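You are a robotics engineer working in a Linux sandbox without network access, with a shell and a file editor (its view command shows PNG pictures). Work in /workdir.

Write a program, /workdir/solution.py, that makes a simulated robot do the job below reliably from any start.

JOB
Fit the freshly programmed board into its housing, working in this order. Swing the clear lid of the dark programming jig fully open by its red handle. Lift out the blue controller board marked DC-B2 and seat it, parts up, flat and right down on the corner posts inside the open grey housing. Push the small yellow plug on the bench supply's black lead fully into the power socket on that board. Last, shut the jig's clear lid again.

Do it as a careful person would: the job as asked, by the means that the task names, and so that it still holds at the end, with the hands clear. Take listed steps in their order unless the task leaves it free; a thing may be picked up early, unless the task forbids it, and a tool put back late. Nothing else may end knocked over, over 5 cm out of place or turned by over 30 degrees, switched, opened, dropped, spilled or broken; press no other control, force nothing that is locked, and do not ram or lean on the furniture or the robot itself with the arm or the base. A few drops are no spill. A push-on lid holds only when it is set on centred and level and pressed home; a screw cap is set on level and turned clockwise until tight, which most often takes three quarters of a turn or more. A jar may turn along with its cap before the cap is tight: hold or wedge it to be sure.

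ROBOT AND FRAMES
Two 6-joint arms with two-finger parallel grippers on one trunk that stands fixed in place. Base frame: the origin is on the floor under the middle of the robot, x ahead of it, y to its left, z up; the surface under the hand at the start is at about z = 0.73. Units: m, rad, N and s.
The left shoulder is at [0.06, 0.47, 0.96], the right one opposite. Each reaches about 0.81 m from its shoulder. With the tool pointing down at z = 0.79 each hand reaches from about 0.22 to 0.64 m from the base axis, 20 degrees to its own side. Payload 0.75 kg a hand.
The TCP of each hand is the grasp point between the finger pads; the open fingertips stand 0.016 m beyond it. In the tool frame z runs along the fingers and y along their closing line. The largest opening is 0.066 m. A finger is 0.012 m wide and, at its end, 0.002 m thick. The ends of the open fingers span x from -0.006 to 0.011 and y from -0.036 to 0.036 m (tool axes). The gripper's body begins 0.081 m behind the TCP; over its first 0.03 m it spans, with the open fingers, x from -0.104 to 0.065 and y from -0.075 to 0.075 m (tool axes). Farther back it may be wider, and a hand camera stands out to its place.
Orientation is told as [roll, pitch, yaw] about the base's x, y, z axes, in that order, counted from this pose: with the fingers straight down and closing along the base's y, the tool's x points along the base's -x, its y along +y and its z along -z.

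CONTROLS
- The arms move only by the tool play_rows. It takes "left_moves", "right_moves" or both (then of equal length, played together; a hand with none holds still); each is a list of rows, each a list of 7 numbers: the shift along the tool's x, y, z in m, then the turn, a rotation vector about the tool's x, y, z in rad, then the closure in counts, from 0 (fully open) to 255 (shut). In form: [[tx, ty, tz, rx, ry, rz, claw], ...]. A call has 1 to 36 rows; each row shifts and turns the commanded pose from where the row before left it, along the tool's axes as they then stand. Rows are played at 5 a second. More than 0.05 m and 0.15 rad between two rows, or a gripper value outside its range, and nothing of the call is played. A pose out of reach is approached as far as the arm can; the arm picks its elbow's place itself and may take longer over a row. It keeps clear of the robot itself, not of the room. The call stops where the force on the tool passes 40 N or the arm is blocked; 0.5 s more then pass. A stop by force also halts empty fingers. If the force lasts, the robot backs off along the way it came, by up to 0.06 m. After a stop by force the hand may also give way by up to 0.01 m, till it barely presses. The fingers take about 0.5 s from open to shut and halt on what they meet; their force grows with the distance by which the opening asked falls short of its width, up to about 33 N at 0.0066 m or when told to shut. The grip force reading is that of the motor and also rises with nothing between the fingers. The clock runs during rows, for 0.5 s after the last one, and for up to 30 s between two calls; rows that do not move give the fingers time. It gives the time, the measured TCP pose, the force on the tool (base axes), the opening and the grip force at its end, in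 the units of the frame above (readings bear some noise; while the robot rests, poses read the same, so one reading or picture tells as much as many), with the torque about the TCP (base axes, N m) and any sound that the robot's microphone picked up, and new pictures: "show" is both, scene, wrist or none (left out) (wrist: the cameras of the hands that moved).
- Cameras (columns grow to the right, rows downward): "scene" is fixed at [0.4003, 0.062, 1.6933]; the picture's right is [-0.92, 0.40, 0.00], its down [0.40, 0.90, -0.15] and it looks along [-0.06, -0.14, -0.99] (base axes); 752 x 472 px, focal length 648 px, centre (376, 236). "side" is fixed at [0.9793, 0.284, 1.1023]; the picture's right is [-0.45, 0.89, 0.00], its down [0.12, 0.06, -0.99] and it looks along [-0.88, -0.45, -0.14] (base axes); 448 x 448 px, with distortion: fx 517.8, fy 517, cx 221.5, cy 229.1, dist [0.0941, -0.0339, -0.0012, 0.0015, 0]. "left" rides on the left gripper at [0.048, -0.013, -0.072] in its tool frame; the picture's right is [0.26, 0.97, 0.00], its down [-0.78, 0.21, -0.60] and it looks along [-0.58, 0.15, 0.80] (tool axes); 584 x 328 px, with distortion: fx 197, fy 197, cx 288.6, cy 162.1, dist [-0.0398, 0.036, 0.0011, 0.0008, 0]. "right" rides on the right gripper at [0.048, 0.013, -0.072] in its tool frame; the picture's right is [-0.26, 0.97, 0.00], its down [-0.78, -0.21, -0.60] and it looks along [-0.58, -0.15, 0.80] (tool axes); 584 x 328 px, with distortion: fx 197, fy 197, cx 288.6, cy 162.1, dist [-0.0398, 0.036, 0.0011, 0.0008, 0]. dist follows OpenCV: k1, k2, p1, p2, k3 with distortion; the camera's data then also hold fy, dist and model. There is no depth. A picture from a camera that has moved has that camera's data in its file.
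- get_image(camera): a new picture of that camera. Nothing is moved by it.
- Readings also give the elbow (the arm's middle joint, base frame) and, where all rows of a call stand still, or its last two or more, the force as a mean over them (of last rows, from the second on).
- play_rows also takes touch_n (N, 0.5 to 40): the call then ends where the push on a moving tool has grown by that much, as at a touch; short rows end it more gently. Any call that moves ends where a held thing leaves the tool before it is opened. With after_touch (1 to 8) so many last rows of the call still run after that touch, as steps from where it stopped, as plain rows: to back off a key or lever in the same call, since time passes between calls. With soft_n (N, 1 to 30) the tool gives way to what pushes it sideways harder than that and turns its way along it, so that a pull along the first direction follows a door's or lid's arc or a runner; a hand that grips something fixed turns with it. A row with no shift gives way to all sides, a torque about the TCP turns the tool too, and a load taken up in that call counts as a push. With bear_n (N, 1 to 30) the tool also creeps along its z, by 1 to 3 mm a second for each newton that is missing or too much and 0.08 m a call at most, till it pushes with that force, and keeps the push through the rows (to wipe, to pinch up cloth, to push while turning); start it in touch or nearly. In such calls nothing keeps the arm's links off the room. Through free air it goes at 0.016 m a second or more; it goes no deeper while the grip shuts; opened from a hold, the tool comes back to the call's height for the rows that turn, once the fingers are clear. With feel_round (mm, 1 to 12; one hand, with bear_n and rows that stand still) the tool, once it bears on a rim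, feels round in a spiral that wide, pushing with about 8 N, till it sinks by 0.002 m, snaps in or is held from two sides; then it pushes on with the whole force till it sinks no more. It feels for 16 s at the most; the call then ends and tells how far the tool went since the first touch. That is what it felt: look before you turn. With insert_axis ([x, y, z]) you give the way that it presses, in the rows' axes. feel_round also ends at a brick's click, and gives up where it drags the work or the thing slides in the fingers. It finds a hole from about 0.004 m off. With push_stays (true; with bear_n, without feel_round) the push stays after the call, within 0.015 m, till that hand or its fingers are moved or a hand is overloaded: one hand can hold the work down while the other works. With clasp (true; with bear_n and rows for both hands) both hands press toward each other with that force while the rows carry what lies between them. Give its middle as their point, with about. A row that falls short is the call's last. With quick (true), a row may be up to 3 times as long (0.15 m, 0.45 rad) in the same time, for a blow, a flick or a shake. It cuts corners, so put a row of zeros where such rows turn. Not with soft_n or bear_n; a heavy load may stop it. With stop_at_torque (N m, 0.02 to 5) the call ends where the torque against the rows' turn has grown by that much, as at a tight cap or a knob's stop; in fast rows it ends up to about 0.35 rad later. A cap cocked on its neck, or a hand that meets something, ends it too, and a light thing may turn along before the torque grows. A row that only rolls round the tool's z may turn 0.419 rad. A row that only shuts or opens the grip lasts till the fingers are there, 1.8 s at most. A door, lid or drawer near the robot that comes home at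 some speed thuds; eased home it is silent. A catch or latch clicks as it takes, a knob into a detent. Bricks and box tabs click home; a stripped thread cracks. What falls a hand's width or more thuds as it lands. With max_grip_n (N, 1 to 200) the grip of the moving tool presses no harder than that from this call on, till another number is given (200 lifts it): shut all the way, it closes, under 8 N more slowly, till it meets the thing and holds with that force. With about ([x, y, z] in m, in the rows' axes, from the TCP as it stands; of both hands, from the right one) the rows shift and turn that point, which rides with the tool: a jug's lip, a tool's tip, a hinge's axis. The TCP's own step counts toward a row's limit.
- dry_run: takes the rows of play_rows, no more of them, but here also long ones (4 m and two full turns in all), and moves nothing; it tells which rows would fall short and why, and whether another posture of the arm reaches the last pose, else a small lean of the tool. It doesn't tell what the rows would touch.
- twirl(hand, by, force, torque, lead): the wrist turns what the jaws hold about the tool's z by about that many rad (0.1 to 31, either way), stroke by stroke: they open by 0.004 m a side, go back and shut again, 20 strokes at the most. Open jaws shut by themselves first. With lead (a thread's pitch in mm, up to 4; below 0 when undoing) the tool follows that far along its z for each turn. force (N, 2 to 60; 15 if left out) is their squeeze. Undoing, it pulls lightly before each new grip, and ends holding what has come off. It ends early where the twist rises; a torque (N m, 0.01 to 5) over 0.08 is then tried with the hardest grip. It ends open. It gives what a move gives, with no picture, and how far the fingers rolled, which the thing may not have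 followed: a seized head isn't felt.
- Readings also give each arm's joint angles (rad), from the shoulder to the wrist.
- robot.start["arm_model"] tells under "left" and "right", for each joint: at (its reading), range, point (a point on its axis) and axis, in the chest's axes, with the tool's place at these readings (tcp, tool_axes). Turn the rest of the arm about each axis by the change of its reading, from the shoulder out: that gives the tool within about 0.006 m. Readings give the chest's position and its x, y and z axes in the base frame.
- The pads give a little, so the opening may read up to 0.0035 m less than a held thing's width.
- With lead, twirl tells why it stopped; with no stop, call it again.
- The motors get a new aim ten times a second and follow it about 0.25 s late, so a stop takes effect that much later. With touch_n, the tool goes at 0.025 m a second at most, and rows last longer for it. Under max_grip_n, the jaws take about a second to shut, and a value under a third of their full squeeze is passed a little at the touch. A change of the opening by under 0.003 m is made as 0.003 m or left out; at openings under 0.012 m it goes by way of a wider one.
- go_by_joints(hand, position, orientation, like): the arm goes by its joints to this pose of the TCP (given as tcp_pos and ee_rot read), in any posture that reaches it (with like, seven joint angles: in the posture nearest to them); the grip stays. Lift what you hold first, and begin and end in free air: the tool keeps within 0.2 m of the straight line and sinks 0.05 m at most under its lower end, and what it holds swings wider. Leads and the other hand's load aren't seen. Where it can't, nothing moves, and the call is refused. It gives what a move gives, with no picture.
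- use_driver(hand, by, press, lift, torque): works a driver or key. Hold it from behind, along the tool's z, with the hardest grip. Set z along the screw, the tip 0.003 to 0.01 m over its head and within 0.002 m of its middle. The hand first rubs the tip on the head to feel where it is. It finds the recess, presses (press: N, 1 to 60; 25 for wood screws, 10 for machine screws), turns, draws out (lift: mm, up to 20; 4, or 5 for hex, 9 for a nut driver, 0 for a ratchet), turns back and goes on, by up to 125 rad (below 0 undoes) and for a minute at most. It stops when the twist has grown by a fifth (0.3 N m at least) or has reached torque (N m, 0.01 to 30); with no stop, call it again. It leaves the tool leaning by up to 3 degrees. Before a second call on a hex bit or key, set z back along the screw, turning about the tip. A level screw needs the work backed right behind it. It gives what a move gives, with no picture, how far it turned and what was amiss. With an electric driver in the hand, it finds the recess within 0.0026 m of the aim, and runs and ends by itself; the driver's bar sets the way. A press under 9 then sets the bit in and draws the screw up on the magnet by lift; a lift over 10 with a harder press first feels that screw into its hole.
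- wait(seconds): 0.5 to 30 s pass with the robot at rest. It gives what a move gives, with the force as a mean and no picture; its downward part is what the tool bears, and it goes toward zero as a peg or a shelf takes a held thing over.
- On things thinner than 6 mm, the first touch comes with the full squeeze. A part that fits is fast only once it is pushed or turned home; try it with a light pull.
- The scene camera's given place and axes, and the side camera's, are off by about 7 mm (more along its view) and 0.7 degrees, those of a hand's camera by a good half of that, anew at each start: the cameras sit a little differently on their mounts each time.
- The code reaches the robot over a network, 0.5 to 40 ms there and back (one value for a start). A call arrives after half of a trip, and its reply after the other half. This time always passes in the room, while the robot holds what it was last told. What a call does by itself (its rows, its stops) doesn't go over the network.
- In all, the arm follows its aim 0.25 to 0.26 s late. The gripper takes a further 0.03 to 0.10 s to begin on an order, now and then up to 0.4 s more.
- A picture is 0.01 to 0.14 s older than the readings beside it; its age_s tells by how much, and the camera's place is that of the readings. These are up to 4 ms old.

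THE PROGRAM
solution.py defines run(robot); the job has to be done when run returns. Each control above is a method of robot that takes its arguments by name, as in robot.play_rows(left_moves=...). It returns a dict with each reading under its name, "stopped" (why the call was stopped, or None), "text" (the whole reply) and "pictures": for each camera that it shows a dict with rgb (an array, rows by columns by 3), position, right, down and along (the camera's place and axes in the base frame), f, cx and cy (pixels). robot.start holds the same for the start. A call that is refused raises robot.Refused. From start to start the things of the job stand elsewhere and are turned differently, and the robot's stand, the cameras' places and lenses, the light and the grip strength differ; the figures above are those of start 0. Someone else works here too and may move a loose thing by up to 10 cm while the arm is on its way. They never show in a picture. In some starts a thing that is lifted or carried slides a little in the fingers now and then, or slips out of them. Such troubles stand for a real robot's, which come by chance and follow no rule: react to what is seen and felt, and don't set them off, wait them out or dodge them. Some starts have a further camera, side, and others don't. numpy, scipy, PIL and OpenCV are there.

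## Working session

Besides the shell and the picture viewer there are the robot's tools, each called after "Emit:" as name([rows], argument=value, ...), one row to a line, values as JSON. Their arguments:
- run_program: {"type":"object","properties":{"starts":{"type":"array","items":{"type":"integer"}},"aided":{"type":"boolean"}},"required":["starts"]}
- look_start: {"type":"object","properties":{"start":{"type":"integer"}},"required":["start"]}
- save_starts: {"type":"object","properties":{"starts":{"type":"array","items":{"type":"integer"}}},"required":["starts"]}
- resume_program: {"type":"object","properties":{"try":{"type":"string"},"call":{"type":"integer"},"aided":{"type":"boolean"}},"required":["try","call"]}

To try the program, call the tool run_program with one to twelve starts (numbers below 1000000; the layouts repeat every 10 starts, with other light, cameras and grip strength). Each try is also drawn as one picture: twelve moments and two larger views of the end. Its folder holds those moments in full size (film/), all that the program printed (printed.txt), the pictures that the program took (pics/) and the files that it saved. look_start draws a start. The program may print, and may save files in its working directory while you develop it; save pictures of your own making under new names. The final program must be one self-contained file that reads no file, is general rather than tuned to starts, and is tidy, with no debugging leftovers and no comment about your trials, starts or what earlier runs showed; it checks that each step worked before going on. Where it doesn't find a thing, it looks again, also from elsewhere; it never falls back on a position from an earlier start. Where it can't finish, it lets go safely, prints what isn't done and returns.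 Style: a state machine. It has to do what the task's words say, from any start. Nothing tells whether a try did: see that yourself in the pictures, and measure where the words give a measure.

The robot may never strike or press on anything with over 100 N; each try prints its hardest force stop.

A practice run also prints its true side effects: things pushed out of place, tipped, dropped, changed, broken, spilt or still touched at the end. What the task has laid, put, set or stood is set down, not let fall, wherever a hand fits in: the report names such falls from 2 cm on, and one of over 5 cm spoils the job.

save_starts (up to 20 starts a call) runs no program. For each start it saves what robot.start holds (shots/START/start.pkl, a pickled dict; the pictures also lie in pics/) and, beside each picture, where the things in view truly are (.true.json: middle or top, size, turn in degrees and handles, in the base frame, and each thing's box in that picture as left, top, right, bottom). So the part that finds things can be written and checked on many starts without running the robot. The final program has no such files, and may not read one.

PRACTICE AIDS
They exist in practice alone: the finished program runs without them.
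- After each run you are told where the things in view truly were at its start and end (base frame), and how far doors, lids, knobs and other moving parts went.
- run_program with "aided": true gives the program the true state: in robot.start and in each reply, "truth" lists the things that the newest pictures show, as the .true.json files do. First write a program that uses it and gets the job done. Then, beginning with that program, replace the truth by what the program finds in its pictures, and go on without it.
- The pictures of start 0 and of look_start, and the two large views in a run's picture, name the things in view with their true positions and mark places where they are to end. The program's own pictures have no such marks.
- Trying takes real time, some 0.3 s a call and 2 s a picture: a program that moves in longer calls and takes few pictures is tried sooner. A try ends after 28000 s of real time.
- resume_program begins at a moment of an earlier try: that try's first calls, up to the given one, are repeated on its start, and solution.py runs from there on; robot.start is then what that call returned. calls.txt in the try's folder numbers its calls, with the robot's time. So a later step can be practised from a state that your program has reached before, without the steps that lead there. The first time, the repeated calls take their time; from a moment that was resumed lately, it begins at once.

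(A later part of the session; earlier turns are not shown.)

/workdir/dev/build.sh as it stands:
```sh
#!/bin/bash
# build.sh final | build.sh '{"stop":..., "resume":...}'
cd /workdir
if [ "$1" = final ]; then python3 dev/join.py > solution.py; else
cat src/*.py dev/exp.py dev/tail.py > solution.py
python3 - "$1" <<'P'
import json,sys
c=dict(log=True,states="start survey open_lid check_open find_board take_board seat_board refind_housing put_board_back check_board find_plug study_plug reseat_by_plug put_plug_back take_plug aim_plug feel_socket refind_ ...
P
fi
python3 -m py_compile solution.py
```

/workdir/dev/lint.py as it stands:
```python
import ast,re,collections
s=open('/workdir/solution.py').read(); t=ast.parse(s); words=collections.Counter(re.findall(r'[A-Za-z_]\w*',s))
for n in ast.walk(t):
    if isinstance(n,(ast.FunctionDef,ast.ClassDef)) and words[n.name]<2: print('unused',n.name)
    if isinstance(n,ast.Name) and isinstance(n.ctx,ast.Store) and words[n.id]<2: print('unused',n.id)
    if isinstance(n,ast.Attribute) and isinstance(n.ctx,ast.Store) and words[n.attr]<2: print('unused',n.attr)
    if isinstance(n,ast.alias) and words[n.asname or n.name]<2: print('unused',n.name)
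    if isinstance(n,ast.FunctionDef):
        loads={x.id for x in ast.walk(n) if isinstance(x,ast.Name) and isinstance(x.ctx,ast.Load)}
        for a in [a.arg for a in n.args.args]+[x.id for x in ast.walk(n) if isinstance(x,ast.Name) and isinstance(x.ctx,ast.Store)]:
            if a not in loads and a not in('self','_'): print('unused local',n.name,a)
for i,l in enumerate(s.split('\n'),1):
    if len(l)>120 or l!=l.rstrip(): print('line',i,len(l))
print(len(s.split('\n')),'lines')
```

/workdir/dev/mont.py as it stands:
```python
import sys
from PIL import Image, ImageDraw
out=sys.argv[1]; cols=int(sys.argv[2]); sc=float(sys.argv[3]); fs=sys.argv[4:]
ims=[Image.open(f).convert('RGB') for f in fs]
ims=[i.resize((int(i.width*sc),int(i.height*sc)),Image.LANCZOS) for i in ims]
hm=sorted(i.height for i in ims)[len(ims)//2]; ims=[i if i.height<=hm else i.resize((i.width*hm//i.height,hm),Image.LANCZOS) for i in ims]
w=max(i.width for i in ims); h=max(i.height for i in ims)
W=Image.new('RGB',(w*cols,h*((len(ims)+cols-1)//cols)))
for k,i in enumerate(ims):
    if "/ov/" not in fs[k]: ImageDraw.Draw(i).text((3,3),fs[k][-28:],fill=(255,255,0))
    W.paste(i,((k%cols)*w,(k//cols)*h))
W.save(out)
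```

```bash
cd /workdir; rm -rf dev/src_044; cp -r src dev/src_044; dev/build.sh final && python3 dev/lint.py && cp solution.py dev/final_045.py && md5sum solution.py && grep -n "truth\|open(\|pickle\|dbg" solution.py
```

```text
1657 lines
4147aeccf144d75554b1e2b3d6993cb7  solution.py
1161:    def check_open(self):
```

```bash
cd /workdir && md5sum solution.py dev/final_045.py && wc -l solution.py && python3 dev/lint.py && ls runs | tail -5
```

```text
4147aeccf144d75554b1e2b3d6993cb7  solution.py
4147aeccf144d75554b1e2b3d6993cb7  dev/final_045.py
1656 solution.py
1657 lines
044_start442
044_start443
044_start446
044_start448
044_start449
```

Emit:
run_program(starts=[500,501,502,503,504,505,506,507,508,509], aided=false)

```text
start 500: the program ran to its end; ended at 314 s after 157 calls; force stops 0; side effects: none; picture: runs/045_start500/film.png
truly, at the start (base frame, m): programming jig lid middle [0.487, 0.036, 0.843], turned to -0.0 degrees (shut 0.0, open 95.0); controller board middle [0.484, 0.039, 0.823], turned -135.0 degrees; controller housing top [0.375, -0.12, 0.741], turned -135.0 degrees; supply lead plug middle [0.441, -0.17, 0.748], turned -67.0 degrees; programming jig power button middle [0.367, 0.038, 0.758], slid to -0.0 (shut 0.0, open 0.002); firmware dial middle [0.396, 0.078, 0.76], turned to 0.0 degrees (shut 0.0, open 90.0); controller housing middle [0.375, -0.12, 0.746], turned -135.0 degrees; jig test key middle [0.45, 0.121, 0.75], slid to -0.0 (shut 0.0, open 0.002); programming jig middle [0.491, 0.032, 0.788], turned -135.0 degrees; jig program key middle [0.477, 0.148, 0.75], slid to -0.0 (shut 0.0, open 0.002); housing cover middle [0.12, -0.262, 0.734], turned -135.0 degrees; memory chip middle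 [0.365, -0.314, 0.734], turned -138.0 degrees; memory chip middle [0.333, -0.346, 0.734], turned -135.0 degrees; programming jig cord middle [0.537, -0.094, 0.746]; programming jig plug middle [0.558, -0.163, 0.751], turned -135.0 degrees; memory chip middle [0.301, -0.378, 0.734], turned -132.0 degrees
truly, at the end (base frame, m): programming jig lid middle [0.487, 0.039, 0.843], turned to -0.0 degrees (shut 0.0, open 95.0); controller board middle [0.378, -0.119, 0.747], turned -137.0 degrees; controller housing top [0.377, -0.12, 0.741], turned -136.0 degrees; supply lead plug middle [0.401, -0.1, 0.772], turned -57.0 degrees; memory chip middle [0.333, -0.346, 0.734], turned -135.0 degrees; memory chip middle [0.301, -0.378, 0.734], turned -132.0 degrees; memory chip middle [0.365, -0.314, 0.734], turned -138.0 degrees; terminal screwdriver middle [0.409, -0.381, 0.738], turned -140.0 degrees; chip erase key middle [0.448, -0.479, 0.762], slid to -0.0 (shut 0.0, open 0.002); chip write key middle [0.473, -0.453, 0.762], slid to -0.0 (shut 0.0, open 0.002); lithium cell middle [0.218, -0.464, 0.739], turned -133.0 degrees; lithium cell middle [0.25, -0.496, 0.739], turned -135.0 degrees; lithium cell middle [0.183, -0.428, 0.739], turned -131.0 degrees; chip socket lever middle [0.51, -0.547, 0.814], turned to 85.0 degrees (shut 0.0, open 85.0); charger start key middle [0.358, -0.569, 0.76], slid to -0.0 (shut 0.0, open 0.002); charger storage key middle [0.322, -0.604, 0.76], slid to -0.0 (shut 0.0, open 0.002)
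truly, parts that move: programming jig lid turns from 0 (shut) to 95 (open) degrees: -0 at the start, -0 to 95 on the way, -0 at the end; programming jig power button slides from 0 (shut) to 2 (open) mm: -0 at the start, -0 to -0 on the way, -0 at the end; firmware dial turns from 0 (shut) to 90 (open) degrees: 0 at the start, 0 to 0 on the way, 0 at the end; jig test key slides from 0 (shut) to 2 (open) mm: -0 at the start, -0 to -0 on the way, -0 at the end; jig program key slides from 0 (shut) to 2 (open) mm: -0 at the start, -0 to -0 on the way, -0 at the end; chip erase key slides from 0 (shut) to 2 (open) mm: -0 at the start, -0 to -0 on the way, -0 at the end; chip write key slides from 0 (shut) to 2 (open) mm: -0 at the start, -0 to -0 on the way, -0 at the end; charger start key slides from 0 (shut) to 2 (open) mm: -0 at the start, -0 to -0 on the way, -0 at the end

start 501: the program ran to its end; ended at 330 s after 161 calls; force stops 1, the hardest at 40 N; side effects: none; picture: runs/045_start501/film.png
truly, at the start (base frame, m): programming jig lid middle [0.522, 0.072, 0.843], turned to -0.0 degrees (shut 0.0, open 95.0); controller board middle [0.52, 0.074, 0.823], turned -135.0 degrees; controller housing top [0.41, -0.085, 0.741], turned -135.0 degrees; supply lead plug middle [0.443, -0.199, 0.748], turned 125.0 degrees; programming jig power button middle [0.403, 0.074, 0.758], slid to -0.0 (shut 0.0, open 0.002); firmware dial middle [0.431, 0.114, 0.76], turned to 0.0 degrees (shut 0.0, open 90.0); controller housing middle [0.41, -0.085, 0.746], turned -135.0 degrees; housing cover middle [0.156, -0.226, 0.734], turned -135.0 degrees; programming jig middle [0.527, 0.067, 0.788], turned -135.0 degrees; memory chip middle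 [0.4, -0.279, 0.734], turned -138.0 degrees; memory chip middle [0.368, -0.31, 0.734], turned -135.0 degrees
truly, at the end (base frame, m): programming jig lid middle [0.522, 0.075, 0.843], turned to -0.0 degrees (shut 0.0, open 95.0); controller board middle [0.409, -0.084, 0.747], turned -135.0 degrees; controller housing top [0.41, -0.084, 0.741], turned -135.0 degrees; supply lead plug middle [0.432, -0.064, 0.772], turned 66.0 degrees; memory chip middle [0.337, -0.342, 0.734], turned -132.0 degrees; memory chip middle [0.368, -0.31, 0.734], turned -135.0 degrees; lithium cell middle [0.254, -0.428, 0.739], turned -133.0 degrees; lithium cell middle [0.219, -0.393, 0.739], turned -131.0 degrees; lithium cell middle [0.286, -0.46, 0.739], turned -135.0 degrees; memory chip middle [0.4, -0.279, 0.734], turned -138.0 degrees; chip erase key middle [0.483, -0.443, 0.762], slid to -0.0 (shut 0.0, open 0.002); terminal screwdriver middle [0.444, -0.345, 0.738], turned -140.0 degrees; charger start key middle [0.393, -0.533, 0.76], slid to -0.0 (shut 0.0, open 0.002); chip write key middle [0.508, -0.418, 0.762], slid to -0.0 (shut 0.0, open 0.002); charger storage key middle [0.358, -0.568, 0.76], slid to -0.0 (shut 0.0, open 0.002); chip socket lever middle [0.546, -0.512, 0.814], turned to 85.0 degrees (shut 0.0, open 85.0)
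truly, parts that move: programming jig lid turns from 0 (shut) to 95 (open) degrees: -0 at the start, -0 to 95 on the way, -0 at the end; programming jig power button slides from 0 (shut) to 2 (open) mm: -0 at the start, -0 to -0 on the way, -0 at the end; firmware dial turns from 0 (shut) to 90 (open) degrees: 0 at the start, 0 to 0 on the way, 0 at the end; chip erase key slides from 0 (shut) to 2 (open) mm: -0 at the start, -0 to -0 on the way, -0 at the end; charger start key slides from 0 (shut) to 2 (open) mm: -0 at the start, -0 to -0 on the way, -0 at the end; chip write key slides from 0 (shut) to 2 (open) mm: -0 at the start, -0 to -0 on the way, -0 at the end; charger storage key slides from 0 (shut) to 2 (open) mm: -0 at the start, -0 to -0 on the way, -0 at the end; chip socket lever turns from 0 (shut) to 85 (open) degrees: 85 at the start, 85 to 85 on the way, 85 at the end

start 502: the program ran to its end; ended at 312 s after 156 calls; force stops 1, the hardest at 40 N; side effects: none; picture: runs/045_start502/film.png
truly, at the start (base frame, m): programming jig lid middle [0.522, 0.072, 0.843], turned to -0.0 degrees (shut 0.0, open 95.0); controller board middle [0.52, 0.074, 0.823], turned -135.0 degrees; controller housing top [0.41, -0.085, 0.741], turned -135.0 degrees; supply lead plug middle [0.542, -0.17, 0.748], turned -1.0 degrees; controller housing middle [0.41, -0.085, 0.746], turned -135.0 degrees; programming jig power button middle [0.403, 0.074, 0.758], slid to -0.0 (shut 0.0, open 0.002); housing cover middle [0.156, -0.226, 0.734], turned -135.0 degrees; firmware dial middle [0.431, 0.114, 0.76], turned to 0.0 degrees (shut 0.0, open 90.0); memory chip middle [0.4, -0.279, 0.734], turned -138.0 degrees; memory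 chip middle [0.368, -0.31, 0.734], turned -135.0 degrees; programming jig middle [0.527, 0.067, 0.788], turned -135.0 degrees; memory chip middle [0.337, -0.342, 0.734], turned -132.0 degrees
truly, at the end (base frame, m): programming jig lid middle [0.522, 0.074, 0.843], turned to -0.0 degrees (shut 0.0, open 95.0); controller board middle [0.413, -0.082, 0.747], turned -135.0 degrees; controller housing top [0.411, -0.083, 0.741], turned -135.0 degrees; supply lead plug middle [0.436, -0.062, 0.772], turned -46.0 degrees; memory chip middle [0.337, -0.342, 0.734], turned -132.0 degrees; lithium cell middle [0.254, -0.428, 0.739], turned -133.0 degrees; lithium cell middle [0.218, -0.393, 0.739], turned -131.0 degrees; memory chip middle [0.368, -0.31, 0.734], turned -135.0 degrees; lithium cell middle [0.286, -0.46, 0.739], turned -135.0 degrees; memory chip middle [0.4, -0.279, 0.734], turned -138.0 degrees; chip erase key middle [0.483, -0.443, 0.762], slid to -0.0 (shut 0.0, open 0.002); charger start key middle [0.393, -0.533, 0.76], slid to -0.0 (shut 0.0, open 0.002); terminal screwdriver middle [0.444, -0.346, 0.738], turned -140.0 degrees; chip write key middle [0.508, -0.418, 0.762], slid to -0.0 (shut 0.0, open 0.002); charger storage key middle [0.358, -0.569, 0.76], slid to -0.0 (shut 0.0, open 0.002); housing cover middle [0.156, -0.226, 0.734], turned -135.0 degrees
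truly, parts that move: programming jig lid turns from 0 (shut) to 95 (open) degrees: -0 at the start, -0 to 95 on the way, -0 at the end; programming jig power button slides from 0 (shut) to 2 (open) mm: -0 at the start, -0 to -0 on the way, -0 at the end; firmware dial turns from 0 (shut) to 90 (open) degrees: 0 at the start, 0 to 0 on the way, 0 at the end; chip erase key slides from 0 (shut) to 2 (open) mm: -0 at the start, -0 to -0 on the way, -0 at the end; charger start key slides from 0 (shut) to 2 (open) mm: -0 at the start, -0 to -0 on the way, -0 at the end; chip write key slides from 0 (shut) to 2 (open) mm: -0 at the start, -0 to -0 on the way, -0 at the end; charger storage key slides from 0 (shut) to 2 (open) mm: -0 at the start, -0 to -0 on the way, -0 at the end; chip socket lever turns from 0 (shut) to 85 (open) degrees: 85 at the start, 85 to 85 on the way, 85 at the end

start 503: the program ran to its end; ended at 411 s after 199 calls; force stops 0; side effects: none; picture: runs/045_start503/film.png
truly, at the start (base frame, m): programming jig lid middle [0.452, 0.001, 0.843], turned to -0.0 degrees (shut 0.0, open 95.0); controller board middle [0.449, 0.004, 0.823], turned -135.0 degrees; controller housing top [0.339, -0.156, 0.741], turned -135.0 degrees; supply lead plug middle [0.44, -0.271, 0.748], turned -122.0 degrees; firmware dial middle [0.36, 0.043, 0.76], turned to 0.0 degrees (shut 0.0, open 90.0); programming jig power button middle [0.332, 0.003, 0.758], slid to -0.0 (shut 0.0, open 0.002); controller housing middle [0.339, -0.156, 0.746], turned -135.0 degrees; jig test key middle [0.415, 0.086, 0.75], slid to -0.0 (shut 0.0, open 0.002); programming jig middle [0.456, -0.004, 0.788], turned -135.0 degrees; jig program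 key middle [0.442, 0.113, 0.75], slid to -0.0 (shut 0.0, open 0.002); programming jig plug middle [0.523, -0.198, 0.751], turned -135.0 degrees; programming jig cord middle [0.501, -0.129, 0.746]; memory chip middle [0.33, -0.349, 0.734], turned -138.0 degrees; memory chip middle [0.298, -0.381, 0.734], turned -135.0 degrees; terminal screwdriver middle [0.373, -0.416, 0.738], turned -140.0 degrees; memory chip middle [0.266, -0.413, 0.734], turned -132.0 degrees
truly, at the end (base frame, m): programming jig lid middle [0.452, 0.001, 0.843], turned to -0.0 degrees (shut 0.0, open 95.0); controller board middle [0.342, -0.153, 0.747], turned -136.0 degrees; controller housing top [0.341, -0.154, 0.741], turned -135.0 degrees; supply lead plug middle [0.365, -0.133, 0.772], turned 177.0 degrees; memory chip middle [0.298, -0.381, 0.734], turned -135.0 degrees; memory chip middle [0.33, -0.349, 0.734], turned -138.0 degrees; memory chip middle [0.266, -0.413, 0.734], turned -132.0 degrees; terminal screwdriver middle [0.373, -0.416, 0.738], turned -140.0 degrees; chip write key middle [0.438, -0.489, 0.762], slid to -0.0 (shut 0.0, open 0.002); chip erase key middle [0.412, -0.514, 0.762], slid to -0.0 (shut 0.0, open 0.002); chip socket lever middle [0.475, -0.583, 0.814], turned to 85.0 degrees (shut 0.0, open 85.0); lithium cell middle [0.183, -0.499, 0.739], turned -133.0 degrees; lithium cell middle [0.148, -0.464, 0.739], turned -131.0 degrees; lithium cell middle [0.215, -0.531, 0.739], turned -135.0 degrees; chip socket jaw middle [0.467, -0.552, 0.77], slid to 0.0034 (shut 0.0, open 0.003); charger start key middle [0.322, -0.604, 0.76], slid to -0.0 (shut 0.0, open 0.002)
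truly, parts that move: programming jig lid turns from 0 (shut) to 95 (open) degrees: -0 at the start, -0 to 95 on the way, -0 at the end; firmware dial turns from 0 (shut) to 90 (open) degrees: 0 at the start, 0 to 0 on the way, 0 at the end; programming jig power button slides from 0 (shut) to 2 (open) mm: -0 at the start, -0 to -0 on the way, -0 at the end; jig test key slides from 0 (shut) to 2 (open) mm: -0 at the start, -0 to -0 on the way, -0 at the end; jig program key slides from 0 (shut) to 2 (open) mm: -0 at the start, -0 to -0 on the way, -0 at the end; chip write key slides from 0 (shut) to 2 (open) mm: -0 at the start, -0 to -0 on the way, -0 at the end; chip erase key slides from 0 (shut) to 2 (open) mm: -0 at the start, -0 to -0 on the way, -0 at the end; chip socket lever turns from 0 (shut) to 85 (open) degrees: 85 at the start, 85 to 85 on the way, 85 at the end

start 504: the program ran to its end; ended at 386 s after 190 calls; force stops 2, the hardest at 40 N; side effects: none; picture: runs/045_start504/film.png
truly, at the start (base frame, m): programming jig lid middle [0.487, 0.036, 0.843], turned to -0.0 degrees (shut 0.0, open 95.0); controller board middle [0.484, 0.039, 0.823], turned -135.0 degrees; controller housing top [0.375, -0.12, 0.741], turned -135.0 degrees; supply lead plug middle [0.433, -0.291, 0.748], turned -3.0 degrees; programming jig power button middle [0.367, 0.038, 0.758], slid to -0.0 (shut 0.0, open 0.002); firmware dial middle [0.396, 0.078, 0.76], turned to 0.0 degrees (shut 0.0, open 90.0); jig spring pins middle [0.484, 0.039, 0.813], slid to 0.0012 (shut 0.0, open 0.001); controller housing middle [0.375, -0.12, 0.746], turned -135.0 degrees; jig test key middle [0.45, 0.121, 0.75], slid to -0.0 (shut 0.0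, open 0.002); programming jig middle [0.491, 0.032, 0.788], turned -135.0 degrees; jig program key middle [0.477, 0.148, 0.75], slid to -0.0 (shut 0.0, open 0.002); housing cover middle [0.12, -0.262, 0.734], turned -135.0 degrees; memory chip middle [0.365, -0.314, 0.734], turned -138.0 degrees; memory chip middle [0.333, -0.346, 0.734], turned -135.0 degrees; memory chip middle [0.301, -0.378, 0.734], turned -132.0 degrees; programming jig cord middle [0.537, -0.094, 0.746]
truly, at the end (base frame, m): programming jig lid middle [0.485, 0.036, 0.843], turned to -0.0 degrees (shut 0.0, open 95.0); controller board middle [0.362, -0.113, 0.747], turned -135.0 degrees; controller housing top [0.361, -0.113, 0.741], turned -134.0 degrees; supply lead plug middle [0.384, -0.093, 0.772], turned -45.0 degrees; memory chip middle [0.333, -0.346, 0.734], turned -135.0 degrees; memory chip middle [0.301, -0.378, 0.734], turned -132.0 degrees; memory chip middle [0.365, -0.314, 0.734], turned -138.0 degrees; terminal screwdriver middle [0.409, -0.381, 0.738], turned -140.0 degrees; lithium cell middle [0.183, -0.428, 0.739], turned -131.0 degrees; lithium cell middle [0.218, -0.464, 0.739], turned -133.0 degrees; chip erase key middle [0.448, -0.479, 0.762], slid to -0.0 (shut 0.0, open 0.002); lithium cell middle [0.25, -0.496, 0.739], turned -135.0 degrees; chip write key middle [0.473, -0.453, 0.762], slid to -0.0 (shut 0.0, open 0.002); charger start key middle [0.358, -0.569, 0.76], slid to -0.0 (shut 0.0, open 0.002); chip socket lever middle [0.51, -0.547, 0.814], turned to 85.0 degrees (shut 0.0, open 85.0); housing cover middle [0.12, -0.262, 0.734], turned -135.0 degrees
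truly, parts that move: programming jig lid turns from 0 (shut) to 95 (open) degrees: -0 at the start, -0 to 95 on the way, -0 at the end; programming jig power button slides from 0 (shut) to 2 (open) mm: -0 at the start, -0 to -0 on the way, -0 at the end; firmware dial turns from 0 (shut) to 90 (open) degrees: 0 at the start, 0 to 0 on the way, 0 at the end; jig spring pins slides from 0 (shut) to 1 (open) mm: 1.2 at the start, -0 to 1.2 on the way, -0 at the end; jig test key slides from 0 (shut) to 2 (open) mm: -0 at the start, -0 to -0 on the way, -0 at the end; jig program key slides from 0 (shut) to 2 (open) mm: -0 at the start, -0 to -0 on the way, -0 at the end; chip erase key slides from 0 (shut) to 2 (open) mm: -0 at the start, -0 to -0 on the way, -0 at the end; chip write key slides from 0 (shut) to 2 (open) mm: -0 at the start, -0 to -0 on the way, -0 at the end

start 505: the program ran to its end; ended at 340 s after 162 calls; force stops 0; side effects: none; picture: runs/045_start505/film.png
truly, at the start (base frame, m): programming jig lid middle [0.522, 0.072, 0.843], turned to -0.0 degrees (shut 0.0, open 95.0); controller board middle [0.52, 0.074, 0.823], turned -135.0 degrees; controller housing top [0.41, -0.085, 0.741], turned -135.0 degrees; supply lead plug middle [0.624, -0.174, 0.748], turned 128.0 degrees; programming jig power button middle [0.403, 0.074, 0.758], slid to -0.0 (shut 0.0, open 0.002); firmware dial middle [0.431, 0.114, 0.76], turned to 0.0 degrees (shut 0.0, open 90.0); controller housing middle [0.41, -0.085, 0.746], turned -135.0 degrees; housing cover middle [0.156, -0.226, 0.734], turned -135.0 degrees; jig test key middle [0.485, 0.157, 0.75], slid to -0.0 (shut 0.0, open 0.002); programming jig middle [0.527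, 0.067, 0.788], turned -135.0 degrees; memory chip middle [0.4, -0.279, 0.734], turned -138.0 degrees; memory chip middle [0.368, -0.31, 0.734], turned -135.0 degrees; memory chip middle [0.337, -0.342, 0.734], turned -132.0 degrees
truly, at the end (base frame, m): programming jig lid middle [0.522, 0.075, 0.843], turned to -0.0 degrees (shut 0.0, open 95.0); controller board middle [0.41, -0.083, 0.747], turned -135.0 degrees; controller housing top [0.412, -0.083, 0.741], turned -135.0 degrees; supply lead plug middle [0.433, -0.063, 0.772], turned 128.0 degrees; memory chip middle [0.337, -0.342, 0.734], turned -132.0 degrees; lithium cell middle [0.254, -0.428, 0.739], turned -133.0 degrees; lithium cell middle [0.286, -0.46, 0.739], turned -135.0 degrees; memory chip middle [0.368, -0.31, 0.734], turned -135.0 degrees; lithium cell middle [0.219, -0.393, 0.739], turned -131.0 degrees; chip erase key middle [0.483, -0.443, 0.762], slid to -0.0 (shut 0.0, open 0.002); charger start key middle [0.393, -0.533, 0.76], slid to -0.0 (shut 0.0, open 0.002); memory chip middle [0.4, -0.279, 0.734], turned -138.0 degrees; chip write key middle [0.508, -0.418, 0.762], slid to -0.0 (shut 0.0, open 0.002); chip socket lever middle [0.546, -0.512, 0.814], turned to 85.0 degrees (shut 0.0, open 85.0); terminal screwdriver middle [0.444, -0.345, 0.738], turned -140.0 degrees; charger storage key middle [0.358, -0.568, 0.76], slid to -0.0 (shut 0.0, open 0.002)
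truly, parts that move: programming jig lid turns from 0 (shut) to 95 (open) degrees: -0 at the start, -0 to 95 on the way, -0 at the end; programming jig power button slides from 0 (shut) to 2 (open) mm: -0 at the start, -0 to -0 on the way, -0 at the end; firmware dial turns from 0 (shut) to 90 (open) degrees: 0 at the start, 0 to 0 on the way, 0 at the end; jig test key slides from 0 (shut) to 2 (open) mm: -0 at the start, -0 to -0 on the way, -0 at the end; chip erase key slides from 0 (shut) to 2 (open) mm: -0 at the start, -0 to -0 on the way, -0 at the end; charger start key slides from 0 (shut) to 2 (open) mm: -0 at the start, -0 to -0 on the way, -0 at the end; chip write key slides from 0 (shut) to 2 (open) mm: -0 at the start, -0 to -0 on the way, -0 at the end; charger storage key slides from 0 (shut) to 2 (open) mm: -0 at the start, -0 to -0 on the way, -0 at the end

start 506: the program ran to its end; ended at 455 s after 235 calls; force stops 0; side effects: none; picture: runs/045_start506/film.png
truly, at the start (base frame, m): programming jig lid middle [0.558, 0.036, 0.843], turned to -0.0 degrees (shut 0.0, open 95.0); controller board middle [0.555, 0.039, 0.823], turned -135.0 degrees; controller housing top [0.445, -0.12, 0.741], turned -135.0 degrees; supply lead plug middle [0.558, -0.238, 0.748], turned -11.0 degrees; controller housing middle [0.445, -0.12, 0.746], turned -135.0 degrees; housing cover middle [0.191, -0.262, 0.734], turned -135.0 degrees; programming jig power button middle [0.438, 0.038, 0.758], slid to -0.0 (shut 0.0, open 0.002); firmware dial middle [0.466, 0.078, 0.76], turned to 0.0 degrees (shut 0.0, open 90.0); memory chip middle [0.436, -0.314, 0.734], turned -138.0 degrees; memory chip middle [0.404, -0.346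, 0.734], turned -135.0 degrees; memory chip middle [0.372, -0.378, 0.734], turned -132.0 degrees; jig test key middle [0.521, 0.121, 0.75], slid to -0.0 (shut 0.0, open 0.002); programming jig middle [0.562, 0.032, 0.788], turned -135.0 degrees; lithium cell middle [0.254, -0.428, 0.739], turned -131.0 degrees
truly, at the end (base frame, m): programming jig lid middle [0.558, 0.038, 0.843], turned to -0.0 degrees (shut 0.0, open 95.0); controller board middle [0.45, -0.117, 0.747], turned -134.0 degrees; controller housing top [0.449, -0.118, 0.741], turned -134.0 degrees; supply lead plug middle [0.472, -0.096, 0.772], turned -22.0 degrees; memory chip middle [0.372, -0.378, 0.734], turned -132.0 degrees; memory chip middle [0.404, -0.346, 0.734], turned -135.0 degrees; lithium cell middle [0.254, -0.428, 0.739], turned -131.0 degrees; lithium cell middle [0.289, -0.464, 0.739], turned -133.0 degrees; memory chip middle [0.436, -0.314, 0.734], turned -138.0 degrees; lithium cell middle [0.321, -0.496, 0.739], turned -135.0 degrees; terminal screwdriver middle [0.48, -0.381, 0.738], turned -140.0 degrees; housing cover middle [0.191, -0.262, 0.734], turned -135.0 degrees; chip erase key middle [0.518, -0.479, 0.762], slid to -0.0 (shut 0.0, open 0.002); chip write key middle [0.544, -0.453, 0.762], slid to -0.0 (shut 0.0, open 0.002); charger start key middle [0.429, -0.569, 0.76], slid to -0.0 (shut 0.0, open 0.002); charger storage key middle [0.393, -0.604, 0.76], slid to -0.0 (shut 0.0, open 0.002)
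truly, parts that move: programming jig lid turns from 0 (shut) to 95 (open) degrees: -0 at the start, -0 to 95 on the way, -0 at the end; programming jig power button slides from 0 (shut) to 2 (open) mm: -0 at the start, -0 to -0 on the way, -0 at the end; firmware dial turns from 0 (shut) to 90 (open) degrees: 0 at the start, 0 to 0 on the way, 0 at the end; jig test key slides from 0 (shut) to 2 (open) mm: -0 at the start, -0 to -0 on the way, -0 at the end; chip erase key slides from 0 (shut) to 2 (open) mm: -0 at the start, -0 to -0 on the way, -0 at the end; charger start key slides from 0 (shut) to 2 (open) mm: -0 at the start, -0 to -0 on the way, -0 at the end; chip write key slides from 0 (shut) to 2 (open) mm: -0 at the start, -0 to -0 on the way, -0 at the end; jig program key slides from 0 (shut) to 2 (open) mm: -0 at the start, -0 to -0 on the way, -0 at the end

start 507: the program ran to its end; ended at 316 s after 158 calls; force stops 0; side effects: none; picture: runs/045_start507/film.png
truly, at the start (base frame, m): programming jig lid middle [0.522, 0.072, 0.843], turned to -0.0 degrees (shut 0.0, open 95.0); controller board middle [0.52, 0.074, 0.823], turned -135.0 degrees; controller housing top [0.41, -0.085, 0.741], turned -135.0 degrees; supply lead plug middle [0.548, -0.312, 0.748], turned -66.0 degrees; programming jig power button middle [0.403, 0.074, 0.758], slid to -0.0 (shut 0.0, open 0.002); firmware dial middle [0.431, 0.114, 0.76], turned to 0.0 degrees (shut 0.0, open 90.0); jig spring pins middle [0.52, 0.074, 0.813], slid to 0.0012 (shut 0.0, open 0.001); controller housing middle [0.41, -0.085, 0.746], turned -135.0 degrees; housing cover middle [0.156, -0.226, 0.734], turned -135.0 degrees; jig test key middle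 [0.485, 0.157, 0.75], slid to -0.0 (shut 0.0, open 0.002); memory chip middle [0.4, -0.279, 0.734], turned -138.0 degrees; programming jig middle [0.527, 0.067, 0.788], turned -135.0 degrees; memory chip middle [0.368, -0.31, 0.734], turned -135.0 degrees; memory chip middle [0.337, -0.342, 0.734], turned -132.0 degrees; lithium cell middle [0.219, -0.393, 0.739], turned -131.0 degrees
truly, at the end (base frame, m): programming jig lid middle [0.522, 0.075, 0.843], turned to -0.0 degrees (shut 0.0, open 95.0); controller board middle [0.41, -0.082, 0.747], turned -136.0 degrees; controller housing top [0.41, -0.083, 0.741], turned -135.0 degrees; supply lead plug middle [0.433, -0.062, 0.772], turned -94.0 degrees; memory chip middle [0.337, -0.342, 0.734], turned -132.0 degrees; memory chip middle [0.368, -0.31, 0.734], turned -135.0 degrees; lithium cell middle [0.254, -0.428, 0.739], turned -133.0 degrees; lithium cell middle [0.219, -0.393, 0.739], turned -131.0 degrees; lithium cell middle [0.286, -0.46, 0.739], turned -135.0 degrees; memory chip middle [0.4, -0.279, 0.734], turned -138.0 degrees; chip erase key middle [0.483, -0.443, 0.762], slid to -0.0 (shut 0.0, open 0.002); charger start key middle [0.393, -0.533, 0.76], slid to -0.0 (shut 0.0, open 0.002); terminal screwdriver middle [0.444, -0.345, 0.738], turned -140.0 degrees; chip write key middle [0.508, -0.418, 0.762], slid to -0.0 (shut 0.0, open 0.002); charger storage key middle [0.358, -0.568, 0.76], slid to -0.0 (shut 0.0, open 0.002); housing cover middle [0.156, -0.226, 0.734], turned -135.0 degrees
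truly, parts that move: programming jig lid turns from 0 (shut) to 95 (open) degrees: -0 at the start, -0 to 95 on the way, -0 at the end; programming jig power button slides from 0 (shut) to 2 (open) mm: -0 at the start, -0 to -0 on the way, -0 at the end; firmware dial turns from 0 (shut) to 90 (open) degrees: 0 at the start, 0 to 0 on the way, 0 at the end; jig spring pins slides from 0 (shut) to 1 (open) mm: 1.2 at the start, -0 to 1.2 on the way, -0 at the end; jig test key slides from 0 (shut) to 2 (open) mm: -0 at the start, -0 to -0 on the way, -0 at the end; chip erase key slides from 0 (shut) to 2 (open) mm: -0 at the start, -0 to -0 on the way, -0 at the end; charger start key slides from 0 (shut) to 2 (open) mm: -0 at the start, -0 to -0 on the way, -0 at the end; chip write key slides from 0 (shut) to 2 (open) mm: -0 at the start, -0 to -0 on the way, -0 at the end

start 508: the program ran to its end; ended at 324 s after 161 calls; force stops 0; side effects: none; picture: runs/045_start508/film.png
truly, at the start (base frame, m): programming jig lid middle [0.487, 0.036, 0.843], turned to -0.0 degrees (shut 0.0, open 95.0); controller board middle [0.484, 0.039, 0.823], turned -135.0 degrees; controller housing top [0.375, -0.12, 0.741], turned -135.0 degrees; supply lead plug middle [0.417, -0.246, 0.748], turned -105.0 degrees; controller housing middle [0.375, -0.12, 0.746], turned -135.0 degrees; programming jig power button middle [0.367, 0.038, 0.758], slid to -0.0 (shut 0.0, open 0.002); firmware dial middle [0.396, 0.078, 0.76], turned to 0.0 degrees (shut 0.0, open 90.0); jig test key middle [0.45, 0.121, 0.75], slid to -0.0 (shut 0.0, open 0.002); programming jig middle [0.491, 0.032, 0.788], turned -135.0 degrees; housing cover middle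 [0.12, -0.262, 0.734], turned -135.0 degrees; memory chip middle [0.365, -0.314, 0.734], turned -138.0 degrees; memory chip middle [0.333, -0.346, 0.734], turned -135.0 degrees; programming jig cord middle [0.536, -0.094, 0.745]; programming jig plug middle [0.558, -0.163, 0.751], turned -135.0 degrees; memory chip middle [0.301, -0.378, 0.734], turned -132.0 degrees
truly, at the end (base frame, m): programming jig lid middle [0.487, 0.038, 0.843], turned to -0.0 degrees (shut 0.0, open 95.0); controller board middle [0.375, -0.118, 0.747], turned -135.0 degrees; controller housing top [0.376, -0.119, 0.741], turned -135.0 degrees; supply lead plug middle [0.398, -0.098, 0.772], turned -70.0 degrees; memory chip middle [0.301, -0.378, 0.734], turned -132.0 degrees; memory chip middle [0.333, -0.346, 0.734], turned -135.0 degrees; memory chip middle [0.365, -0.314, 0.734], turned -138.0 degrees; lithium cell middle [0.183, -0.428, 0.739], turned -131.0 degrees; lithium cell middle [0.218, -0.464, 0.739], turned -133.0 degrees; terminal screwdriver middle [0.409, -0.381, 0.738], turned -140.0 degrees; lithium cell middle [0.25, -0.496, 0.739], turned -135.0 degrees; chip erase key middle [0.448, -0.479, 0.762], slid to -0.0 (shut 0.0, open 0.002); chip write key middle [0.473, -0.453, 0.762], slid to -0.0 (shut 0.0, open 0.002); housing cover middle [0.12, -0.262, 0.734], turned -135.0 degrees; charger start key middle [0.358, -0.569, 0.76], slid to -0.0 (shut 0.0, open 0.002); chip socket lever middle [0.51, -0.547, 0.814], turned to 85.0 degrees (shut 0.0, open 85.0)
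truly, parts that move: programming jig lid turns from 0 (shut) to 95 (open) degrees: -0 at the start, -0 to 95 on the way, -0 at the end; programming jig power button slides from 0 (shut) to 2 (open) mm: -0 at the start, -0 to -0 on the way, -0 at the end; firmware dial turns from 0 (shut) to 90 (open) degrees: 0 at the start, 0 to 0 on the way, 0 at the end; jig test key slides from 0 (shut) to 2 (open) mm: -0 at the start, -0 to -0 on the way, -0 at the end; chip erase key slides from 0 (shut) to 2 (open) mm: -0 at the start, -0 to -0 on the way, -0 at the end; chip write key slides from 0 (shut) to 2 (open) mm: -0 at the start, -0 to -0 on the way, -0 at the end; chip socket lever turns from 0 (shut) to 85 (open) degrees: 85 at the start, 85 to 85 on the way, 85 at the end; charger start key slides from 0 (shut) to 2 (open) mm: -0 at the start, -0 to -0 on the way, -0 at the end

start 509: the program ran to its end; ended at 365 s after 179 calls; force stops 0; side effects: none; picture: runs/045_start509/film.png
truly, at the start (base frame, m): programming jig lid middle [0.522, 0.072, 0.843], turned to -0.0 degrees (shut 0.0, open 95.0); controller board middle [0.52, 0.074, 0.823], turned -135.0 degrees; controller housing top [0.41, -0.085, 0.741], turned -135.0 degrees; supply lead plug middle [0.412, -0.236, 0.748], turned -61.0 degrees; firmware dial middle [0.431, 0.114, 0.76], turned to 0.0 degrees (shut 0.0, open 90.0); programming jig power button middle [0.403, 0.074, 0.758], slid to -0.0 (shut 0.0, open 0.002); controller housing middle [0.41, -0.085, 0.746], turned -135.0 degrees; jig test key middle [0.485, 0.157, 0.75], slid to -0.0 (shut 0.0, open 0.002); memory chip middle [0.4, -0.279, 0.734], turned -138.0 degrees; memory chip middle [0.368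, -0.31, 0.734], turned -135.0 degrees; housing cover middle [0.156, -0.226, 0.734], turned -135.0 degrees; jig program key middle [0.512, 0.183, 0.75], slid to -0.0 (shut 0.0, open 0.002); programming jig middle [0.527, 0.067, 0.788], turned -135.0 degrees; memory chip middle [0.337, -0.342, 0.734], turned -132.0 degrees; terminal screwdriver middle [0.444, -0.346, 0.738], turned -140.0 degrees; programming jig plug middle [0.594, -0.127, 0.751], turned -135.0 degrees
truly, at the end (base frame, m): programming jig lid middle [0.522, 0.073, 0.843], turned to -0.0 degrees (shut 0.0, open 95.0); controller board middle [0.413, -0.08, 0.747], turned -134.0 degrees; controller housing top [0.413, -0.082, 0.741], turned -135.0 degrees; supply lead plug middle [0.435, -0.06, 0.772], turned -78.0 degrees; memory chip middle [0.337, -0.342, 0.734], turned -132.0 degrees; lithium cell middle [0.254, -0.428, 0.739], turned -133.0 degrees; lithium cell middle [0.218, -0.393, 0.739], turned -131.0 degrees; lithium cell middle [0.286, -0.46, 0.739], turned -135.0 degrees; memory chip middle [0.368, -0.31, 0.734], turned -135.0 degrees; memory chip middle [0.4, -0.279, 0.734], turned -138.0 degrees; charger start key middle [0.393, -0.533, 0.76], slid to -0.0 (shut 0.0, open 0.002); chip erase key middle [0.483, -0.443, 0.762], slid to -0.0 (shut 0.0, open 0.002); charger storage key middle [0.358, -0.569, 0.76], slid to -0.0 (shut 0.0, open 0.002); terminal screwdriver middle [0.444, -0.346, 0.738], turned -140.0 degrees; chip write key middle [0.508, -0.418, 0.762], slid to -0.0 (shut 0.0, open 0.002); chip socket lever middle [0.546, -0.512, 0.814], turned to 85.0 degrees (shut 0.0, open 85.0)
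truly, parts that move: programming jig lid turns from 0 (shut) to 95 (open) degrees: -0 at the start, -0 to 95 on the way, -0 at the end; firmware dial turns from 0 (shut) to 90 (open) degrees: 0 at the start, 0 to 0 on the way, 0 at the end; programming jig power button slides from 0 (shut) to 2 (open) mm: -0 at the start, -0 to -0 on the way, -0 at the end; jig test key slides from 0 (shut) to 2 (open) mm: -0 at the start, -0 to -0 on the way, -0 at the end; jig program key slides from 0 (shut) to 2 (open) mm: -0 at the start, -0 to -0 on the way, -0 at the end; chip erase key slides from 0 (shut) to 2 (open) mm: -0 at the start, -0 to -0 on the way, -0 at the end; charger start key slides from 0 (shut) to 2 (open) mm: -0 at the start, -0 to -0 on the way, -0 at the end; chip write key slides from 0 (shut) to 2 (open) mm: -0 at the start, -0 to -0 on the way, -0 at the end
```

```bash
cd /workdir && md5sum solution.py && cat dev/seq.sh && dev/seq.sh 045; for s in 500 501 502 503 504 505 506 507 508 509; do echo "== $s"; cat runs/045_start$s/printed.txt; done; ls runs/045_start504
```

```text
4147aeccf144d75554b1e2b3d6993cb7  solution.py
#!/bin/bash
for d in /workdir/runs/$1_*; do echo "$(basename $d) $(ls $d/pics | grep png | sed 's/.*_//; s/.png//' | sed 's/scene/S/; s/left/l/; s/right/r/; s/side//' | tr -d '\n') $(cat $d/printed.txt)"; done
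045_start500 lrSSSllrrrSSlllllllllllllSrrrrrrrrrrrrSrrrS 
045_start501 lrSSSllrrrSSlllllllllllllSrrrrrrrrrrrrrSrrrS 
045_start502 lrSSSllrrrSSlllllllllllllSrrrrrrrrrrrrSrrrS 
045_start503 lrSSSllrrrSSlllllllllllllSrrrrrrrSrrrrrrrSrrrrrrrrrrrrSrrrS 
045_start504 lrSSSllrrrSSlllllllllllllllllllSrrrrrrrrrrrrSrrrS 
045_start505 lrSSSllrrrSSlllllllllllllSrrrrrrrrrrrrSrrrS 
045_start506 lrSSSllrrrSSlllllllllllllllllllrrrrrrrrrrrrrSrrrrrrrrrrrrrrrSrrrS 
045_start507 lrSSSllrrrSSlllllllllllllSrrrrrrrrrrrrSrrrS 
045_start508 lrSSSllrrrSSlllllllllllllSrrrrrrrrrrrrSrrrS 
045_start509 lrSSSllrrrSSlllllllllllllllllllSrrrrrrrrrrrrSrrrS 
== 500
== 501
== 502
== 503
== 504
== 505
== 506
== 507
== 508
== 509
calls.txt
film
film.png
pics
printed.txt
solution.py
```

View /workdir/runs/045_start504/film.png

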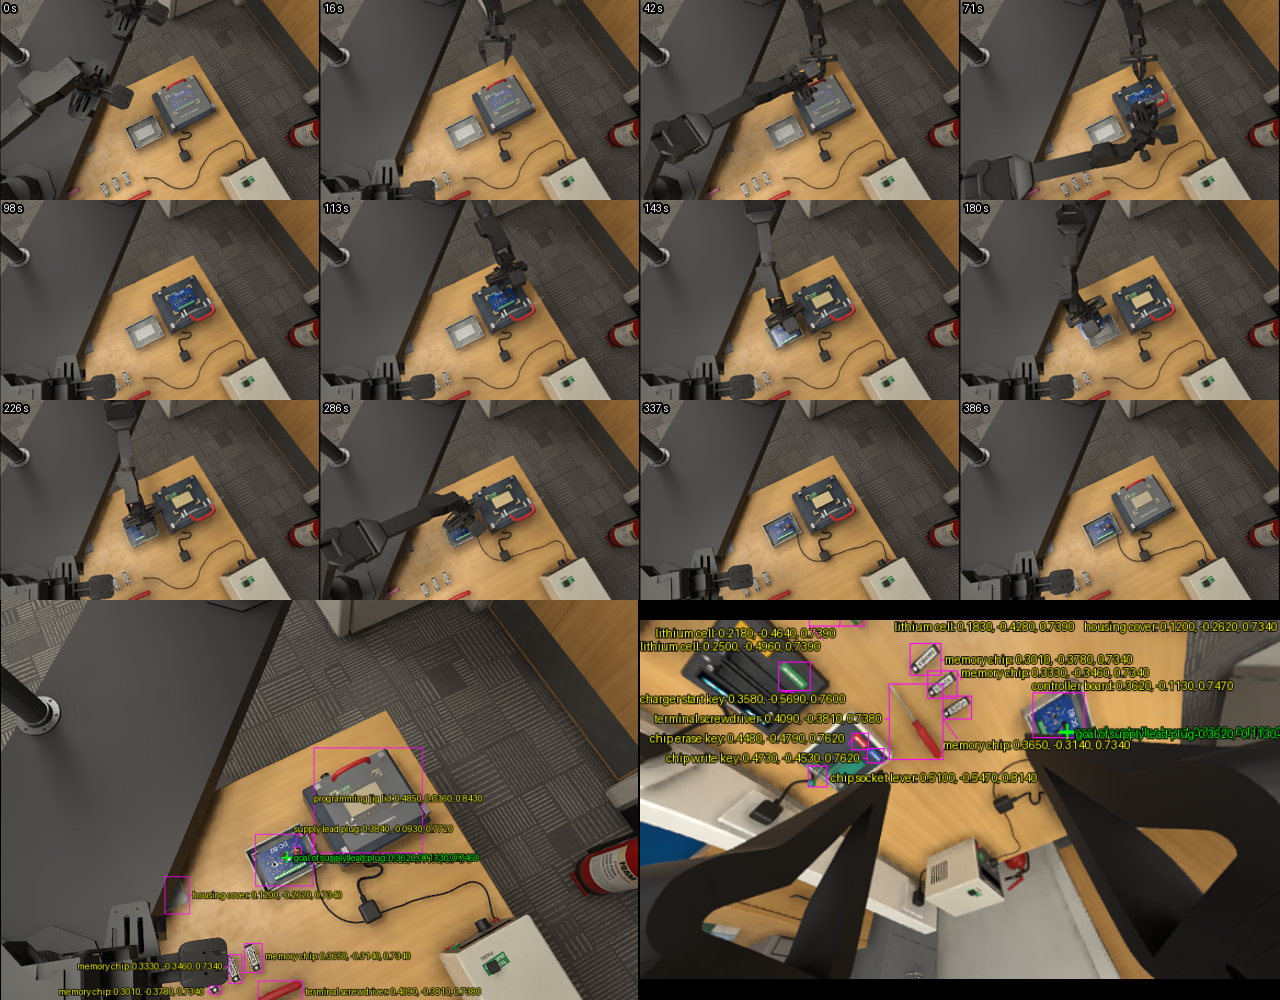

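```bash
cd /workdir && head -12 runs/045_start504/calls.txt | cut -c1-250; echo; for s in 501 502 504; do echo "== $s"; grep -n -i -E "force|stopp" runs/045_start$s/calls.txt | cut -c1-260 | head -20; done; cat dev/ov.sh; cat dev/d.sh
```

```text
1 3.1 s play_rows
2 6.1 s play_rows
3 6.1 s get_image
4 7.7 s get_image
5 16.1 s play_rows
6 16.1 s get_image
7 18.3 s play_rows
8 20.0 s play_rows
9 20.1 s get_image
10 23.4 s play_rows
11 25.6 s play_rows
12 27.1 s play_rows

== 501
== 502
== 504
#!/bin/bash
# ov.sh run cols scale n...
r=$1; c=$2; s=$3; shift 3; f=""; for n in "$@"; do f="$f /workdir/runs/$r/ov/$(printf %03d $n).jpg"; done
[ -z "$f" ] && f=$(ls /workdir/runs/$r/ov/*.jpg)
python3 /workdir/dev/mont.py /workdir/view/a.png $c $s $f
#!/bin/bash
# d.sh run [from-regex] [to-regex] [cols] : short dbg
sed -n "/${2:-.}/,/${3:-^scores}/p" /workdir/runs/$1/dbg.txt | sed 's/np.float64//g; s/\[ */[/g; s/  */ /g; s/-0\. /0 /g; s/\([0-9]\)\. /\1 /g; s/\([0-9]\)\.\]/\1]/g' | awk '/^ T /{n=split(substr($0,4),a," \\| "); o=""; for(i=1;i<=n;i++){k=substr(a[i],1,3); if(L[k]!=a[i]){o=o" | "a[i]; L[k]=a[i]}}; if(o!="")print " T"o; next} /grip \(0.066,\)/{next} {print}' | cut -c1-${4:-130}
```

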